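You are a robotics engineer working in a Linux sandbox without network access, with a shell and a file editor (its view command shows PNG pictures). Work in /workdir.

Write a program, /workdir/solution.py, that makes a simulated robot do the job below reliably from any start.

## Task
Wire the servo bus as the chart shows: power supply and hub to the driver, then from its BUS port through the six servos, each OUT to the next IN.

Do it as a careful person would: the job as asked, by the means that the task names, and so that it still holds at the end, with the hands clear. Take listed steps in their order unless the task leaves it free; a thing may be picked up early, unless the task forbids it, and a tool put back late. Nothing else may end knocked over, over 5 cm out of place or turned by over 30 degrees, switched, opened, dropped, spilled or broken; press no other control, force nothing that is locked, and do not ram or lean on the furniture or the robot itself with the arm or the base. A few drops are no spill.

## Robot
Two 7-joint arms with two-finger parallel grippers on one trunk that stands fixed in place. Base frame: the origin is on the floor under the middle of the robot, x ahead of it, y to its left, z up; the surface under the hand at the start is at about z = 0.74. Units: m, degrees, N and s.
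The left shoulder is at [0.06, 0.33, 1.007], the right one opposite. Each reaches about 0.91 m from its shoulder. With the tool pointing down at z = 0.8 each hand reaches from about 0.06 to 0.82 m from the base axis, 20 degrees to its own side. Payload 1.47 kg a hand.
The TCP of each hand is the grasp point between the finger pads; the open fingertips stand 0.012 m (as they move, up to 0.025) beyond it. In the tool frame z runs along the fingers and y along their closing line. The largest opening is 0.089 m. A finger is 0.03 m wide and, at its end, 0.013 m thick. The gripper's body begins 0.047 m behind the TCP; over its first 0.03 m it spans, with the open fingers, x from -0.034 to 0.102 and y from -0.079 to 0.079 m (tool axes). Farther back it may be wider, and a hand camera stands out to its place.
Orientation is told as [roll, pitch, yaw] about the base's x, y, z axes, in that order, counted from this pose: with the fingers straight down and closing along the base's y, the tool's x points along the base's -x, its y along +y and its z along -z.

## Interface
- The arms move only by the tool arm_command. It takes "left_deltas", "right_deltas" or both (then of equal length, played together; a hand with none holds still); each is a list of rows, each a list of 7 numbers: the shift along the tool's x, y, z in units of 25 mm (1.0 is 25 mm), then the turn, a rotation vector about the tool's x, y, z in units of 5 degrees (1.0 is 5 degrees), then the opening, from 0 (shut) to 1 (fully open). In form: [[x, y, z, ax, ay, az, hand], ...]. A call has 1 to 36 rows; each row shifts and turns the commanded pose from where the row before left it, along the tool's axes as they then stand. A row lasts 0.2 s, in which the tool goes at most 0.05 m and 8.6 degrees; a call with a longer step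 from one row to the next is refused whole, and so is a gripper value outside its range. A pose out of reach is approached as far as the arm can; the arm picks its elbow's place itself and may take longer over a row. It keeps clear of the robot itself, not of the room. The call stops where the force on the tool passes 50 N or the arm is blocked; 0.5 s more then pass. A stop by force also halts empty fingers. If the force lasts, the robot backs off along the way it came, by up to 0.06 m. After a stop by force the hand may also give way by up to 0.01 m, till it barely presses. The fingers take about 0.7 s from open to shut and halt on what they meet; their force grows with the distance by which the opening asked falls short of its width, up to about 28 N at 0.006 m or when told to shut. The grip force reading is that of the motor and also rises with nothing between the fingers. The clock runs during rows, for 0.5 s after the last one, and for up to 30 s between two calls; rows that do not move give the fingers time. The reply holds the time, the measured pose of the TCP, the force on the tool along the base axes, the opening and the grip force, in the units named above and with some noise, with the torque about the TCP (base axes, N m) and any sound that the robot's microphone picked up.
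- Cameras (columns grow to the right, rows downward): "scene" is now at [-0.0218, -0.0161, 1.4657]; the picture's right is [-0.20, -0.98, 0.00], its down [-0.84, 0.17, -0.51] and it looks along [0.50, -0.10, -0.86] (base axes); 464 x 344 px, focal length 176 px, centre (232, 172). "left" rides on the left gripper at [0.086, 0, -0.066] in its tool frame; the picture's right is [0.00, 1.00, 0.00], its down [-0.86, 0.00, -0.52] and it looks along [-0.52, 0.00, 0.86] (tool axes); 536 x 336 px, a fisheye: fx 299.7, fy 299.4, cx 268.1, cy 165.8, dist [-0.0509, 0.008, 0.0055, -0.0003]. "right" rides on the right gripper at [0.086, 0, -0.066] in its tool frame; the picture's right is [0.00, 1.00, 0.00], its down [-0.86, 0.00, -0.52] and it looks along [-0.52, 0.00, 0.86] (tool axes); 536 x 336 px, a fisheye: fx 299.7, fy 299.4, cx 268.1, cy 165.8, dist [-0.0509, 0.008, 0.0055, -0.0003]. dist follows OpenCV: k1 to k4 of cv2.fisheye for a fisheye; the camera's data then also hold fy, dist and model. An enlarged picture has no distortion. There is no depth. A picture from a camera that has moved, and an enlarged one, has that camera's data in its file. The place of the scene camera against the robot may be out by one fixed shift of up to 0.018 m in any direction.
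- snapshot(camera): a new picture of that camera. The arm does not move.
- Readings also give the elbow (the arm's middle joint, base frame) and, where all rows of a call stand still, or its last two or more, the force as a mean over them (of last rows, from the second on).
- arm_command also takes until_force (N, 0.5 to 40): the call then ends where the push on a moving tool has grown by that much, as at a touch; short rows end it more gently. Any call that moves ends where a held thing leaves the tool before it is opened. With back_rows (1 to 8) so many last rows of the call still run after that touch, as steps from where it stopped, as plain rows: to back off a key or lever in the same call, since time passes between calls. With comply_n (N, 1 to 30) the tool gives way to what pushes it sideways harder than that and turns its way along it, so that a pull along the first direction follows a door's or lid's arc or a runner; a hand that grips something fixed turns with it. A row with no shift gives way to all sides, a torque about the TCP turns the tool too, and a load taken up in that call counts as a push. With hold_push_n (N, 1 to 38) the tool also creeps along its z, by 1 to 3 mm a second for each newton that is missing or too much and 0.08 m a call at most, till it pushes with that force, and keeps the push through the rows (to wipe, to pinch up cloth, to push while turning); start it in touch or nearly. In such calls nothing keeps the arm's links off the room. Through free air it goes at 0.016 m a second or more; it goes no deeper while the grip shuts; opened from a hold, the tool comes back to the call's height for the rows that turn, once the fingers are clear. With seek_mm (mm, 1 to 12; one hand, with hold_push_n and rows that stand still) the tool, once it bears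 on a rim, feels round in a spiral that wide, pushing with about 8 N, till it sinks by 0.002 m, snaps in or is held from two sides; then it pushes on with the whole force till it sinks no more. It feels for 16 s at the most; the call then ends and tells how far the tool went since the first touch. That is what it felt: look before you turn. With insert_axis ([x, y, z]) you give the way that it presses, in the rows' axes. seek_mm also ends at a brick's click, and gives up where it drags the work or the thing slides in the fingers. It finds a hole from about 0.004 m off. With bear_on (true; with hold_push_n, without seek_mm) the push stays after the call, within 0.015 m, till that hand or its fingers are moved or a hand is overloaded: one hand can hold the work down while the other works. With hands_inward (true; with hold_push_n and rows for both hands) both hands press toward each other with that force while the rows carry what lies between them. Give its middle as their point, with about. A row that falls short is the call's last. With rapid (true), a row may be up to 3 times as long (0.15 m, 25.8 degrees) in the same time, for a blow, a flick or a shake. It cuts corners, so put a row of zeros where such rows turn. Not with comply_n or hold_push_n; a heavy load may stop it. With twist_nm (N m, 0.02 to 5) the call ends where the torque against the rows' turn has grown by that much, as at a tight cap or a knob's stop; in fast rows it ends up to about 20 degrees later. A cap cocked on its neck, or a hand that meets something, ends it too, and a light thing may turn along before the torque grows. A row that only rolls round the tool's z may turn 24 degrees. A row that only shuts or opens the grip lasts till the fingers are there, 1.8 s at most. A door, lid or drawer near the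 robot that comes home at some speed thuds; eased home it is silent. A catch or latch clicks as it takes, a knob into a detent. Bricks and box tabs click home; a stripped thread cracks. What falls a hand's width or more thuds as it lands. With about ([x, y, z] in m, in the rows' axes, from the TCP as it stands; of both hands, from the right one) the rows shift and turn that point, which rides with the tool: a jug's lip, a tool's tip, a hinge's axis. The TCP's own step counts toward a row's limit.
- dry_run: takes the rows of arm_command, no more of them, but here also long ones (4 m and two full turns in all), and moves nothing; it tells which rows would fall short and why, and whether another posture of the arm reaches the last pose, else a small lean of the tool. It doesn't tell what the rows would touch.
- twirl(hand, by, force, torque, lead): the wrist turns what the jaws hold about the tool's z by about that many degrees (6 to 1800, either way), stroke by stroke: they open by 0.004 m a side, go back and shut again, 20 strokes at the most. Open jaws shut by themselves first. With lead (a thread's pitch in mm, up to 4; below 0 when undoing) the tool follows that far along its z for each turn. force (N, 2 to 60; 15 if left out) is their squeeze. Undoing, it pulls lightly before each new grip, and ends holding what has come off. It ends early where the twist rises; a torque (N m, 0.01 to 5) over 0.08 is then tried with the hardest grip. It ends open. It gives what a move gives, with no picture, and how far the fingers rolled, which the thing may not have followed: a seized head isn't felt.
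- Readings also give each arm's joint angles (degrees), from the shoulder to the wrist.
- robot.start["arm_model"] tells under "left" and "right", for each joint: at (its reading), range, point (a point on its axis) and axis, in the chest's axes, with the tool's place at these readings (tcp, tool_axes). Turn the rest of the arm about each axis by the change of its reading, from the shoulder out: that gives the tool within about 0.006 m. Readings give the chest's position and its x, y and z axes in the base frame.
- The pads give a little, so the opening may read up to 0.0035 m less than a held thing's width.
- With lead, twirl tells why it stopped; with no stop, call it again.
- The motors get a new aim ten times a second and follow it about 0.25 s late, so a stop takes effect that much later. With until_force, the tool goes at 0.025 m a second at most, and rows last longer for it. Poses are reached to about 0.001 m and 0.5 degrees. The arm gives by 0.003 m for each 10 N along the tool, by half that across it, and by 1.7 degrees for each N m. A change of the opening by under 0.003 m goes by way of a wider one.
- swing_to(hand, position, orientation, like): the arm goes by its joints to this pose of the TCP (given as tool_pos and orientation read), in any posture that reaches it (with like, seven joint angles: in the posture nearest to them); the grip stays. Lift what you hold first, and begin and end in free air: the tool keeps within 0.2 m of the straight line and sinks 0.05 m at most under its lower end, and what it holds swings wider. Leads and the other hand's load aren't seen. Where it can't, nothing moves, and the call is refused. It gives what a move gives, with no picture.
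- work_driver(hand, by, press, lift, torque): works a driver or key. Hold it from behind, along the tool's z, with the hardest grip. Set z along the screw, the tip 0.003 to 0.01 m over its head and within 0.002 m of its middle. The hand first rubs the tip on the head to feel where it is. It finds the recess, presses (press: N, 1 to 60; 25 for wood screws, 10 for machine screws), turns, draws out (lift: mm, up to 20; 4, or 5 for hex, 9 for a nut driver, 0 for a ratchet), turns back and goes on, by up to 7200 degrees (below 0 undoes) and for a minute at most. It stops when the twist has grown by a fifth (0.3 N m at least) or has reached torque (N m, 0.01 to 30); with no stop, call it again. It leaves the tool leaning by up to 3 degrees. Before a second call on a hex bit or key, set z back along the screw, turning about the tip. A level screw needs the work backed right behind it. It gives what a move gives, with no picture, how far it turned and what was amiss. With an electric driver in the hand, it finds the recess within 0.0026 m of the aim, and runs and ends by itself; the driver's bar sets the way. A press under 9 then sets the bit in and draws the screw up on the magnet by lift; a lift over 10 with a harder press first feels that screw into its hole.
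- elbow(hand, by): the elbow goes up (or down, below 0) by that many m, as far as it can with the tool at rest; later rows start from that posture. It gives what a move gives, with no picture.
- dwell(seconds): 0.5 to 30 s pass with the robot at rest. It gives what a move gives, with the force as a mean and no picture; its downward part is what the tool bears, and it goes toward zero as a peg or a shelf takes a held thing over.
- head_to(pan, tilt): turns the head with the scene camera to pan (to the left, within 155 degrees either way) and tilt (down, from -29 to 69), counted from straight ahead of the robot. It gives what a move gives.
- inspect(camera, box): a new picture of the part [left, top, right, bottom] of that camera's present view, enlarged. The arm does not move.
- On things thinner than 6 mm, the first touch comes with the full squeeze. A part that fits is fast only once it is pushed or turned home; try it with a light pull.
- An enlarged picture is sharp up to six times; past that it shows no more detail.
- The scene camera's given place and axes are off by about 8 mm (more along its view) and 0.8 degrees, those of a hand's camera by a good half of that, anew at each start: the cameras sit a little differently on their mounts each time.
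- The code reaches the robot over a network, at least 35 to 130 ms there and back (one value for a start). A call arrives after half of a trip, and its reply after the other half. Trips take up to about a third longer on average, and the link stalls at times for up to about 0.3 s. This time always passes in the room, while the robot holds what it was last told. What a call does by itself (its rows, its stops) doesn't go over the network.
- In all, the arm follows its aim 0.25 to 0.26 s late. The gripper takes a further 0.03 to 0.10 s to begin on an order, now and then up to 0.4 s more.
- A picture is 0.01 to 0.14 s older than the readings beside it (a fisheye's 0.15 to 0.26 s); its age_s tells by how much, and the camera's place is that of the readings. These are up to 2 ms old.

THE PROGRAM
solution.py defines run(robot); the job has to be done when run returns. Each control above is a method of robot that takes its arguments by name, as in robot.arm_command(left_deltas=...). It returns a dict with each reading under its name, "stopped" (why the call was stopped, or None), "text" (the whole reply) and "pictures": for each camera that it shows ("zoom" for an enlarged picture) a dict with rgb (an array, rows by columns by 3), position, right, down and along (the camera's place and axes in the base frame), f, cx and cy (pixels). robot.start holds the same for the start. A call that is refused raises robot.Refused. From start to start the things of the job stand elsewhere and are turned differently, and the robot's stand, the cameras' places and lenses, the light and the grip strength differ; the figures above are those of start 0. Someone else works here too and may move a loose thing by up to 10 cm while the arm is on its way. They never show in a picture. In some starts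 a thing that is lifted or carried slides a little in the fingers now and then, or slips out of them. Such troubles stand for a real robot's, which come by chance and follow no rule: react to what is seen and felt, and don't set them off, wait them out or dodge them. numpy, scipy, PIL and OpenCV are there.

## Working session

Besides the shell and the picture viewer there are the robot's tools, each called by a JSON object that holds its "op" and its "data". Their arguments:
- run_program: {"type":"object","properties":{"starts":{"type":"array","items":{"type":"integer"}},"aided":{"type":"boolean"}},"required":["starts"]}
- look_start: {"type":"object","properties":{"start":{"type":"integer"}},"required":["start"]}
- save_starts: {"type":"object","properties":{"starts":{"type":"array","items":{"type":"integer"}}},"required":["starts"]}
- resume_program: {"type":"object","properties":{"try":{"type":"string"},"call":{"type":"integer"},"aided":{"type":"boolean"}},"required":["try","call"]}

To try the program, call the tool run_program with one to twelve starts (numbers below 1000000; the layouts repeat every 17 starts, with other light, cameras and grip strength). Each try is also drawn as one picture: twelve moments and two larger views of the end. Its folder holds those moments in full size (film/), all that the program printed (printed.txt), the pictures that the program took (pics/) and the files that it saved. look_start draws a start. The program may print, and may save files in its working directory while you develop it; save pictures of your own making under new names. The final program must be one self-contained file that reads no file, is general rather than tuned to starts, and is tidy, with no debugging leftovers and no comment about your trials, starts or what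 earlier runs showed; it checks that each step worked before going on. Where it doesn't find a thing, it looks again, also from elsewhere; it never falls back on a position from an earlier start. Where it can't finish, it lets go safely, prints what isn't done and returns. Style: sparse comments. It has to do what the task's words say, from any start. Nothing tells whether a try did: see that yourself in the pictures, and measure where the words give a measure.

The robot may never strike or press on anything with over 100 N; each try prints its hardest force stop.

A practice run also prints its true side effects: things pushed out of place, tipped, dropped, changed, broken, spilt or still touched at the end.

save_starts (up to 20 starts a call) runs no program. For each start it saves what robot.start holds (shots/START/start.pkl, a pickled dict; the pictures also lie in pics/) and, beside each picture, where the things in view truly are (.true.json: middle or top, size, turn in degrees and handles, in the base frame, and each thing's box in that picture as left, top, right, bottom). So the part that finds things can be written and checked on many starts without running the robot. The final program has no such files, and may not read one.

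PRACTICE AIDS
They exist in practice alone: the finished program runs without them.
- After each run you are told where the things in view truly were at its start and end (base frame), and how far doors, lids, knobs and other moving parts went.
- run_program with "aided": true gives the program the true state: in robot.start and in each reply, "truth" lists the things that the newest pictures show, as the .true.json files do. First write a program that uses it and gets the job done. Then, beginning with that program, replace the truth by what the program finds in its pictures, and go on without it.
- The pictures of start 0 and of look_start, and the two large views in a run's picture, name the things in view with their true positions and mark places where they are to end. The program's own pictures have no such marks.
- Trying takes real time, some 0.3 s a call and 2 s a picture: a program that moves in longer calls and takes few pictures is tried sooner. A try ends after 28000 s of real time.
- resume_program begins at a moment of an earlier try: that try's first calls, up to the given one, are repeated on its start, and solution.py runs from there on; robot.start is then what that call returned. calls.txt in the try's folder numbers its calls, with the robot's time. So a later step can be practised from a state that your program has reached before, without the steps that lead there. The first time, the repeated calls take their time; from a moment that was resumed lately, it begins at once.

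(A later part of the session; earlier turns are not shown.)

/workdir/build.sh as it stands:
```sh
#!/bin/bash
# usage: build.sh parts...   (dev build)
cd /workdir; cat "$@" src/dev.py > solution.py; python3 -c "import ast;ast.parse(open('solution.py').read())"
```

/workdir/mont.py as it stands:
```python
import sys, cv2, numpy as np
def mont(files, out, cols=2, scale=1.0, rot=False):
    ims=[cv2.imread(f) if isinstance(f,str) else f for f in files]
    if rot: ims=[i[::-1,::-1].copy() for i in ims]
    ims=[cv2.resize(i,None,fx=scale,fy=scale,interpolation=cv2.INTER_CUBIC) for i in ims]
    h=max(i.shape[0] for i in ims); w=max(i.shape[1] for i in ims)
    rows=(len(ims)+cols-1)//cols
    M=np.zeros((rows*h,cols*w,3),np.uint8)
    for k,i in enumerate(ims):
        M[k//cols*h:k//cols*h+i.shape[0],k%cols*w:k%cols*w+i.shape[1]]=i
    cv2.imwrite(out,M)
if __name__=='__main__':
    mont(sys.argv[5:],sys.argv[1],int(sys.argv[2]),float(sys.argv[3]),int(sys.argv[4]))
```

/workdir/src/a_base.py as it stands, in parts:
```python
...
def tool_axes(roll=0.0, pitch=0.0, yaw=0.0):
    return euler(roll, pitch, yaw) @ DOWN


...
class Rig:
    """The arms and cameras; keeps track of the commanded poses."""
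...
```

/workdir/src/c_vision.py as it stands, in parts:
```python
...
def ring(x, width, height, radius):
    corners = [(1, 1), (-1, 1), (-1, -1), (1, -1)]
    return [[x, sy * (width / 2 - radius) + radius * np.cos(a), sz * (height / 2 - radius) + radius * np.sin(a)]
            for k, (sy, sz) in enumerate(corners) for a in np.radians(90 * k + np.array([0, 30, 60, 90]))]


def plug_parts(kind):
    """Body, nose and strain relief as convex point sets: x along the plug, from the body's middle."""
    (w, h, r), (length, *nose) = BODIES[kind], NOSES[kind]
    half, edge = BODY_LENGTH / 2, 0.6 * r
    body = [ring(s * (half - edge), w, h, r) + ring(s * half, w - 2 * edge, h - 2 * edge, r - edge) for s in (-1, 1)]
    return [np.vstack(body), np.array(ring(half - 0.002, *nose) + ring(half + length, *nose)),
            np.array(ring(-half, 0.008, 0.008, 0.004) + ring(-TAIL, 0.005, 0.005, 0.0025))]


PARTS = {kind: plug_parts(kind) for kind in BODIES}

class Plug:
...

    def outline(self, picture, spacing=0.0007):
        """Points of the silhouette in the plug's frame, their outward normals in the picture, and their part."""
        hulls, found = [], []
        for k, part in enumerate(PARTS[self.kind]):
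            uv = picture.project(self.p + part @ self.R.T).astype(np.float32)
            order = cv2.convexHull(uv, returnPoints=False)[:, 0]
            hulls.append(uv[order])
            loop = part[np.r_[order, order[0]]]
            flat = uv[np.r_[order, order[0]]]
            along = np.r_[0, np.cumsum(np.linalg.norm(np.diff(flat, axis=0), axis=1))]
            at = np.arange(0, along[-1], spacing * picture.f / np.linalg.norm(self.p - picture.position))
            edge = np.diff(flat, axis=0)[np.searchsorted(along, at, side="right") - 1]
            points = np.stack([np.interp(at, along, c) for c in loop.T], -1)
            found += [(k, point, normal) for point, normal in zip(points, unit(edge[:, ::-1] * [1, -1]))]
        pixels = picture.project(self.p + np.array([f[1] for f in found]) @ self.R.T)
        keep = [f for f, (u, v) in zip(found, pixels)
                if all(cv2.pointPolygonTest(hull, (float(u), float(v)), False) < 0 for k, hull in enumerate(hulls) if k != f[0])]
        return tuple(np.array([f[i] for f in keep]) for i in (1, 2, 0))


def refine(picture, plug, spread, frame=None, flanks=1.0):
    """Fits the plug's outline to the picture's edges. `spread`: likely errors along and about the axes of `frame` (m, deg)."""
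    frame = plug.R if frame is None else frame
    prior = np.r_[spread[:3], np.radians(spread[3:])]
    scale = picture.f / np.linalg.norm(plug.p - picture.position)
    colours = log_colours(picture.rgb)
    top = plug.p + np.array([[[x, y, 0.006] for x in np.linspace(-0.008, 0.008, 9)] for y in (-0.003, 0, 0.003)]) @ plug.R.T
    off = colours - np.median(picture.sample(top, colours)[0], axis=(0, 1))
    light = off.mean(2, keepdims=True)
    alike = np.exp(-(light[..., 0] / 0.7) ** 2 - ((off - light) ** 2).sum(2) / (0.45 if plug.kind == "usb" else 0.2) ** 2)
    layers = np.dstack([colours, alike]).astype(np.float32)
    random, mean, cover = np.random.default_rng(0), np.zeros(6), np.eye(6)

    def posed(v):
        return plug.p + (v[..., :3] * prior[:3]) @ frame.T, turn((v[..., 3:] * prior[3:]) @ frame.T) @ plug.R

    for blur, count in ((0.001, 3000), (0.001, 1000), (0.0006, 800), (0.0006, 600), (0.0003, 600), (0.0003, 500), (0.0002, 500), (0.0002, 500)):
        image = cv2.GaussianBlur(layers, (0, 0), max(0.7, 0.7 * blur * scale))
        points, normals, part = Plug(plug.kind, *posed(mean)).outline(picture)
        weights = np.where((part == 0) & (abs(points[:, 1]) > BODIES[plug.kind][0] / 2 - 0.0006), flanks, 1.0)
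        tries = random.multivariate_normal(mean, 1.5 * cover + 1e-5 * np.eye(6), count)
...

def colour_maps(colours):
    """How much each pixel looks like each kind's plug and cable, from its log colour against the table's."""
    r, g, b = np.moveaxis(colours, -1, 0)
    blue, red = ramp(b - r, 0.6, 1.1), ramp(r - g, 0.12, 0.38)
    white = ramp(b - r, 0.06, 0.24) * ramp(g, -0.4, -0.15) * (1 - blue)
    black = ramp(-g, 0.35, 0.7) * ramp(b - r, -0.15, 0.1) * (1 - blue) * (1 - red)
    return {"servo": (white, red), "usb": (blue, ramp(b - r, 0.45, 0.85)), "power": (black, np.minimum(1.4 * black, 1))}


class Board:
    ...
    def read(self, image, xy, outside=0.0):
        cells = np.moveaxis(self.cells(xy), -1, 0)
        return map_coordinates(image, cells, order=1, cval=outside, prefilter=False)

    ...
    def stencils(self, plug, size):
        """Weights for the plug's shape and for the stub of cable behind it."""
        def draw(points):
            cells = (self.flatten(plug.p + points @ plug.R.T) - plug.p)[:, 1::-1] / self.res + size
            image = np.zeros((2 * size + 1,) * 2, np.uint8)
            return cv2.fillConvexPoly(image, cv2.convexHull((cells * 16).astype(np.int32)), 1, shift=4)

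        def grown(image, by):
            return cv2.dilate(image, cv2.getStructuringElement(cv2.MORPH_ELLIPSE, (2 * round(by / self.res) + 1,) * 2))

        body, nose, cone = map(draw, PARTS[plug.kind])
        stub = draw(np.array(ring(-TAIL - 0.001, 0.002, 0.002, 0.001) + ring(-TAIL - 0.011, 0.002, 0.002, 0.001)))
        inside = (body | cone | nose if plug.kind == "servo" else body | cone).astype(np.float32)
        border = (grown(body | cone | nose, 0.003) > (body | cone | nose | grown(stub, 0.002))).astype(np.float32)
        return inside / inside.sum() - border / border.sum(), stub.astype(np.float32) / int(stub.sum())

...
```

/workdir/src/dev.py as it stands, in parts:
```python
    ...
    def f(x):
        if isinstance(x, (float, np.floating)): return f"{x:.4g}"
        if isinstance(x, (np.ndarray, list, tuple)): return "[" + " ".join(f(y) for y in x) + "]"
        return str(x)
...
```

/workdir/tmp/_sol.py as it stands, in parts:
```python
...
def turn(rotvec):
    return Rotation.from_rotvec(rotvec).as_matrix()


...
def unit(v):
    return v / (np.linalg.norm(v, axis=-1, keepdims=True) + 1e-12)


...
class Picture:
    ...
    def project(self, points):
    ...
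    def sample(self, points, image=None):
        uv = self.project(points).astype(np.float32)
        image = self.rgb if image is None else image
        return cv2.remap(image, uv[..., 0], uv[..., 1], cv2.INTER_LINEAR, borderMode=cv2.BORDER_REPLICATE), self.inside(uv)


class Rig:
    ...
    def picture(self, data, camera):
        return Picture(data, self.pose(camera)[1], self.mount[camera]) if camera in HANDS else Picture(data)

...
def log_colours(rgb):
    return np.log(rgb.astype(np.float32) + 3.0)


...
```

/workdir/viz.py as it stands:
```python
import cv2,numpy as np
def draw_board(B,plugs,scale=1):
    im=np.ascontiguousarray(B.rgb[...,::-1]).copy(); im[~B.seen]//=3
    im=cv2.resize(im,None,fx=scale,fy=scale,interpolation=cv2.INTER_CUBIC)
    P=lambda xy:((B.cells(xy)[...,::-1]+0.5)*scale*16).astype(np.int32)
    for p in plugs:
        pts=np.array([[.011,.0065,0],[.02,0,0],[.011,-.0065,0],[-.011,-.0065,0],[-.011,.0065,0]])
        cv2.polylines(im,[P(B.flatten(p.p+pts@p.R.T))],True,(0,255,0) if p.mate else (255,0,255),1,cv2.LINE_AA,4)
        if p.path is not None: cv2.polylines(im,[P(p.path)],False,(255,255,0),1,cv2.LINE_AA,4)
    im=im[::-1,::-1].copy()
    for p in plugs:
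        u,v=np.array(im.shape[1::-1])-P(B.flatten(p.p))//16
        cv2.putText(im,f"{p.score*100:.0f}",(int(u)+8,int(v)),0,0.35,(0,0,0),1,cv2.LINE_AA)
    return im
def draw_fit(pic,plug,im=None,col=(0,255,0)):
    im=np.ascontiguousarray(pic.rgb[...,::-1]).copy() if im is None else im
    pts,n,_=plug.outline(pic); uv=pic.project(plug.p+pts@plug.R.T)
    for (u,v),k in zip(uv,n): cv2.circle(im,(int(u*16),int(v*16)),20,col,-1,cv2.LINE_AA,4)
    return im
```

View /workdir/tmp/m.png

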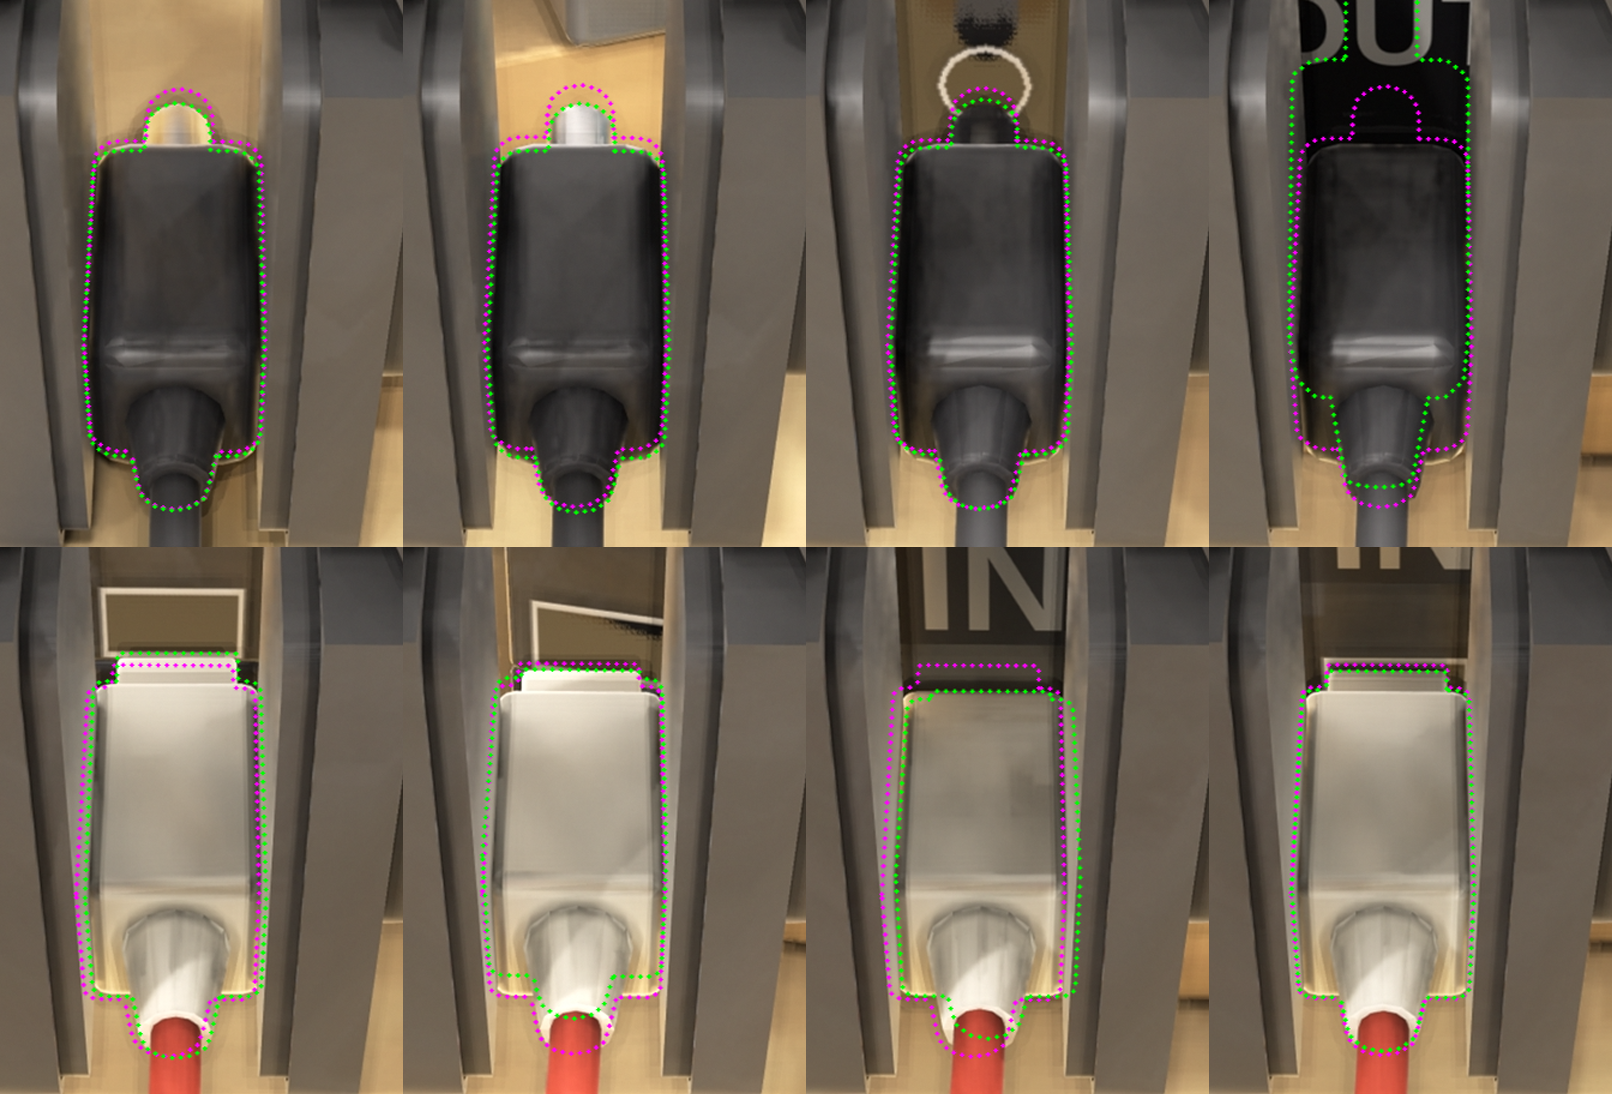

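```bash
cd /workdir && python3 - <<'EOF'
p='/workdir/src/c_vision.py'; s=open(p).read()
a=s.index("def plug_parts"); b=s.index("PARTS =")
s=s[:a]+'''def plug_parts(kind):
    """Nose, body, strain relief and cable stub as convex point sets: x along the plug, from the body's middle."""
    (w, h, r), (length, *nose) = BODIES[kind], NOSES[kind]
    half, edge = BODY_LENGTH / 2, 0.5 * r
    body = [ring(s * (half - edge), w, h, r) + ring(s * half, w - 2 * edge, h - 2 * edge, r - edge) for s in (-1, 1)]
    return [np.array(ring(half, *nose) + ring(half + length, *nose)), np.vstack(body),
            np.array(disc(-half, 0.0041) + disc(-TAIL, 0.0026)), np.array(disc(-TAIL, 0.0018) + disc(-TAIL - 0.005, 0.0018))]


'''+s[b:]
s=s.replace('''def plug_parts(kind):''','''def disc(x, radius):
    return ring(x, 2 * radius, 2 * radius, radius)


def plug_parts(kind):''')
a=s.index("    def outline"); b=s.index("def colour_maps")
s=s[:a]+'''    def outline(self, picture, spacing=0.0007):
        """Visible edge points in the plug's frame, their outward normals in the picture, and which lie on the silhouette."""
        parts, hulls, found = PARTS[self.kind], [], []
        for k, part in enumerate(parts):
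            uv = picture.project(self.p + part @ self.R.T).astype(np.float32)
            order = cv2.convexHull(uv, returnPoints=False)[:, 0]
            hulls.append(uv[order])
            loop = np.r_[order, order[0]]
            edges = np.diff(uv[loop], axis=0)
            along = np.r_[0, np.cumsum(np.linalg.norm(edges, axis=1))]
            at = np.arange(0, along[-1], spacing * picture.f / np.linalg.norm(self.p - picture.position))
            points = np.stack([np.interp(at, along, c) for c in part[loop].T], -1)
            normals = unit(edges[np.searchsorted(along, at, side="right") - 1, ::-1] * [1, -1])
            found += [(k, point, normal) for point, normal in zip(points, normals) if point[0] > -TAIL - 0.004]
        eye, keep = (picture.position - self.p) @ self.R[:, 0], []
        for (k, point, normal), (u, v) in zip(found, picture.project(self.p + np.array([f[1] for f in found]) @ self.R.T)):
            within = [j for j, hull in enumerate(hulls) if j != k and cv2.pointPolygonTest(hull, (float(u), float(v)), False) >= 0]
            if not any((eye < parts[min(j, k)][:, 0].min()) == (j > k) for j in within):
                keep.append((point, normal, not within and k < 3))
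        return tuple(map(np.array, zip(*keep)))


def refine(picture, plug, spread, frame=None, flanks=1.0):
    """Fits the plug's outline to the picture's edges. `spread`: likely errors along and about the axes of `frame` (m, deg)."""
    frame = plug.R if frame is None else frame
    prior = np.r_[spread[:3], np.radians(spread[3:])]
    scale = picture.f / np.linalg.norm(plug.p - picture.position)
    colours = log_colours(picture.rgb)
    top = plug.p + np.array([[[x, y, 0.006] for x in np.linspace(-0.008, 0.008, 9)] for y in (-0.003, 0, 0.003)]) @ plug.R.T
    off = colours - np.median(picture.sample(top, colours)[0], axis=(0, 1))
    light = off.mean(2, keepdims=True)
    alike = np.exp(-(light[..., 0] / 0.7) ** 2 - ((off - light) ** 2).sum(2) / (0.45 if plug.kind == "usb" else 0.2) ** 2)
    layers = np.dstack([colours, alike]).astype(np.float32)
    reach = np.r_[prior[:3], prior[3:] * [0.007, 0.012, 0.015]]
    random = np.random.default_rng(0)
    tries = np.vstack([np.zeros(6), 1.2 * random.standard_normal((5000, 6))])

    def posed(v):
        return plug.p + (v[..., :3] * prior[:3]) @ frame.T, turn((v[..., 3:] * prior[3:]) @ frame.T) @ plug.R

    for blur, survivors in ((6e-4, 200), (5e-4, 150), (4e-4, 100), (3e-4, 60), (2.5e-4, 30), (2e-4, 15), (2e-4, 8), (2e-4, 8)):
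        image = cv2.GaussianBlur(layers, (0, 0), max(0.7, 0.7 * blur * scale))
        points, normals, outer = Plug(plug.kind, *posed(tries[0])).outline(picture)
        weights = np.where(abs(points[:, 1]) > BODIES[plug.kind][0] / 2 - 0.0004, flanks, 1.0)
        p, R = posed(tries)
        pixels = picture.project(p[:, None] + points @ R.transpose(0, 2, 1)).astype(np.float32)
        step = (max(1.0, blur * scale) * normals).astype(np.float32)
        jump = np.subtract(*(cv2.remap(image, pixels + s, None, cv2.INTER_LINEAR, borderMode=cv2.BORDER_REPLICATE) for s in (-step, step)))
        edge = np.linalg.norm(jump[..., :3], axis=-1)
        fits = (edge / (edge + 0.12) + 0.3 * outer * jump[..., 3]) @ weights / weights.sum()
        order = np.argsort(0.006 * (tries ** 2).sum(1) - fits)[:survivors]
        best = tries[order]
        noise = np.minimum(0.7 * blur / reach, 0.5) * random.standard_normal((1500, 6)) * random.uniform(0.2, 1.5, (1500, 1))
        tries = np.vstack([best, best[random.integers(0, survivors, 1500)] + noise])
    return Plug(plug.kind, *posed(best[0]), float(fits[order[0]]))


'''+s[b:]
s=s.replace("body, nose, cone = map(draw, PARTS[plug.kind])","nose, body, cone = map(draw, PARTS[plug.kind][:3])")
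s=s.replace("stub = draw(np.array(ring(-TAIL - 0.001, 0.002, 0.002, 0.001) + ring(-TAIL - 0.011, 0.002, 0.002, 0.001)))","stub = draw(np.array(disc(-TAIL - 0.001, 0.001) + disc(-TAIL - 0.011, 0.001)))")
open(p,'w').write(s)
EOF
python3 t8.py
```

```text
1 gripped [-6.7 -0.  21.1] [0.1 2.  0.3] 0.75 [-6.9 -0.  21.3] [0.  1.9 0.3] 0.75 [-7.2 -0.1 21.5] [0.1 1.7 0.2] 0.75 0.71s
3 lifted [-7.2 -0.2 21.8] [0.1 1.9 0.3] 0.76 [-7.1 -0.2 21.7] [0.2 2.1 0.2] 0.75 [-6.9 -0.2 21.5] [-0.   2.   0.2] 0.75 0.72s
5 pre [-7.5 -0.1 21.5] [ 0.1 -1.5  0.1] 0.75 [-6.5 -0.3 20.4] [-0.2  2.9  0.3] 0.76 [-7.4 -0.2 21.4] [ 0.  -1.4  0.2] 0.75 0.77s
6 in [-6.7 -0.3 20.7] [ 0.   2.8 -0.1] 0.71 [-6.6 -0.2 20.6] [-0.2  2.9  0. ] 0.71 [-7.5 -0.2 21. ] [ 0.2 -7.4 -0.4] 0.69 0.79s
0 pre [-7.5 -0.5 20.5] [ 0.  -0.7  0.3] 0.75 [-7.4 -0.5 20.4] [-0.1 -0.5  0.3] 0.75 [-7.7 -0.5 20.7] [-0.  -1.   0.3] 0.77 0.65s
1 after tria [-7.4 -0.2 21.1] [ 0.1  1.9 -0. ] 0.76 [-7.5 -0.2 21.2] [ 0.2  1.9 -0.1] 0.76 [-7.6 -0.3 21.3] [ 0.2  1.9 -0.1] 0.77 0.66s
2 seek [-7.3 -0.5 20.9] [0.1 3.6 0.1] 0.78 [-7.  -0.5 20.6] [-0.1  3.8  0. ] 0.78 [-7.1 -0.5 20.7] [ 0.1  3.7 -0. ] 0.78 0.61s
3 pulled [-7.2 -0.1 20.7] [0.1 2.3 0.2] 0.82 [-7.4 -0.  20.8] [0.1 2.2 0.2] 0.82 [-7.3 -0.  20.8] [0.2 2.1 0.2] 0.81 0.69s
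```

```bash
cd /workdir && grep -h -i -A6 "dry" runs/00[2-6]_start0/printed.txt | head -30; grep -n "dry_run" -r lib0.py runs/00*/solution.py | head -5
```

```text
(no output)
```

```bash
cd /workdir && cat > src/z_dry.py <<'EOF'


def run(robot):
    rig = Rig(robot)
    for goal, yaw in (([0.5, 0.2, 0.8], 0), ([0.5, 0.3, 0.8], -70), ([0.8, 0.0, 0.8], 0), ([0.45, -0.2, 1.05], 0)):
        rows = rig.rows("left", [(np.array([0.4, 0.3, 0.9]), tool_axes()), (np.array(goal), tool_axes(yaw=yaw)), (np.array([0.4, 0.3, 0.9]), tool_axes())], 0.04)
        r = robot.dry_run(left_deltas=rows[:36]); print(len(rows), {k: v for k, v in r.items() if k != "text"}); print(r["text"])
    r = robot.dry_run(left_deltas=[[0, 0, 4, 0, 0, 0, 1], [0, 0, 0, 0, 0, 20, 1], [0, 0, 0, 0, 0, -20, 1], [0, 0, 0, 0, 0, -30, 1]]); print(r["text"])
    r = robot.swing_to(hand="left", position=[0.4, 0.3, 1.05], orientation=[0, 0, 0], like=[-100, -60, 100, 110, 80, 55, 150]); print(r["text"])
EOF
./build.sh src/a_base.py src/z_dry.py
```

```text
(no output)
```

{"op": "run_program", "data": {"starts": [0]}}

```text
start 0: the program ran to its end; ended at 7 s after 6 calls; force stops 0; side effects: none; picture: runs/009_start0/film.png
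truly, at the start (base frame, m): power lead middle [0.383, 0.282, 0.743]; power plug middle [0.474, 0.279, 0.746], turned -107.0 degrees; power plug middle [0.46, 0.233, 0.746], turned -107.0 degrees; usb lead middle [0.406, 0.162, 0.743]; usb plug middle [0.494, 0.185, 0.746], turned -91.0 degrees; usb plug middle [0.494, 0.137, 0.746], turned -91.0 degrees; servo lead middle [0.368, 0.125, 0.744]; servo plug middle [0.434, 0.157, 0.746], turned -83.0 degrees; servo plug middle [0.438, 0.108, 0.746], turned -83.0 degrees; servo lead middle [0.43, -0.034, 0.743]; servo plug middle [0.487, -0.025, 0.746], turned -80.0 degrees; servo plug middle [0.496, -0.072, 0.746], turned -80.0 degrees; servo lead middle [0.334, -0.085, 0.743]; servo plug middle [0.393, -0.042, 0.746], turned -73.0 degrees; servo plug middle [0.407, -0.088, 0.746], turned -73.0 degrees; servo lead middle [0.279, -0.169, 0.743]
truly, at the end (base frame, m): power lead middle [0.383, 0.282, 0.743]; power plug middle [0.474, 0.279, 0.746], turned -107.0 degrees; power plug middle [0.46, 0.233, 0.746], turned -107.0 degrees; usb lead middle [0.406, 0.162, 0.743]; usb plug middle [0.494, 0.185, 0.746], turned -91.0 degrees; usb plug middle [0.494, 0.137, 0.746], turned -91.0 degrees; servo lead middle [0.368, 0.125, 0.744]; servo plug middle [0.434, 0.157, 0.746], turned -83.0 degrees; servo plug middle [0.438, 0.108, 0.746], turned -83.0 degrees; servo lead middle [0.43, -0.034, 0.743]; servo plug middle [0.487, -0.025, 0.746], turned -80.0 degrees; servo plug middle [0.496, -0.072, 0.746], turned -80.0 degrees; servo lead middle [0.334, -0.085, 0.743]; servo plug middle [0.393, -0.042, 0.746], turned -73.0 degrees; servo plug middle [0.407, -0.088, 0.746], turned -73.0 degrees; servo lead middle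 [0.279, -0.169, 0.743]
```

```bash
cd /workdir && cat runs/009_start0/printed.txt | cut -c1-500 | head -50
```

```text
17 {'stopped': None, 'every row is in reach': '', 'pictures': {}}
every row is in reach
25 {'stopped': None, 'left hand would fall short': 'row 14, 15, 16 (row 14: joint 7 at its end (1 is at the shoulder); short by 0.004 m and 2.0 degrees; another posture of the arm reaches the last pose)', 'pictures': {}}
left hand would fall short: row 14, 15, 16 (row 14: joint 7 at its end (1 is at the shoulder); short by 0.004 m and 2.0 degrees; another posture of the arm reaches the last pose)
33 {'stopped': None, 'left hand would fall short': 'row 18, 19, 20 (row 18: the arm is stretched; short by 0.014 m and 0.0 degrees; another posture of the arm reaches the last pose)', 'pictures': {}}
left hand would fall short: row 18, 19, 20 (row 18: the arm is stretched; short by 0.014 m and 0.0 degrees; another posture of the arm reaches the last pose)
35 {'stopped': None, 'left hand would fall short': 'row 17, 18, 19, 20, 21 (row 17: the arm would meet the other arm; short by 0.025 m and 0.0 degrees; another posture of the arm reaches the last pose)', 'pictures': {}}
left hand would fall short: row 17, 18, 19, 20, 21 (row 17: the arm would meet the other arm; short by 0.025 m and 0.0 degrees; another posture of the arm reaches the last pose)
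every row is in reach
time: 7.1
left_tool_pos: [0.3998, 0.2997, 1.0502]
left_orientation: [0.1, 0.2, 0.1]
left_ft_force: [0.5, -0.7, 0.8]
left_ft_torque: [0.02, -0.05, 0.0]
left_opening: 0.0888
left_grasp_force: 0.1
left_joint angles: [-62.1, -45.8, 46.5, 126.5, 31.2, 89.1, 153.7]
left_elbow: [0.006, 0.1469, 1.2365]
right_tool_pos: [0.4408, -0.1414, 1.0501]
right_orientation: [0.0, 0.0, -0.1]
right_ft_force: [0.3, -0.1, -0.4]
right_ft_torque: [0.01, 0.03, -0.02]
right_opening: 0.0886
right_grasp_force: 0.2
right_joint angles: [83.5, -17.5, -49.7, 114.2, -13.6, 77.6, -141.9]
right_elbow: [0.0923, -0.3907, 1.3003]
chest position: [0.0, -0.0001, 1.0071]
chest axes: [[1.0, 0.0, -0.0001], [0.0, 1.0, 0.0], [0.0001, 0.0, 1.0]]
head pan, tilt: [-11.3, 59.4]
                                                                                                                                                                                                                                                                                                                                                                                                                                                                                                                    
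```

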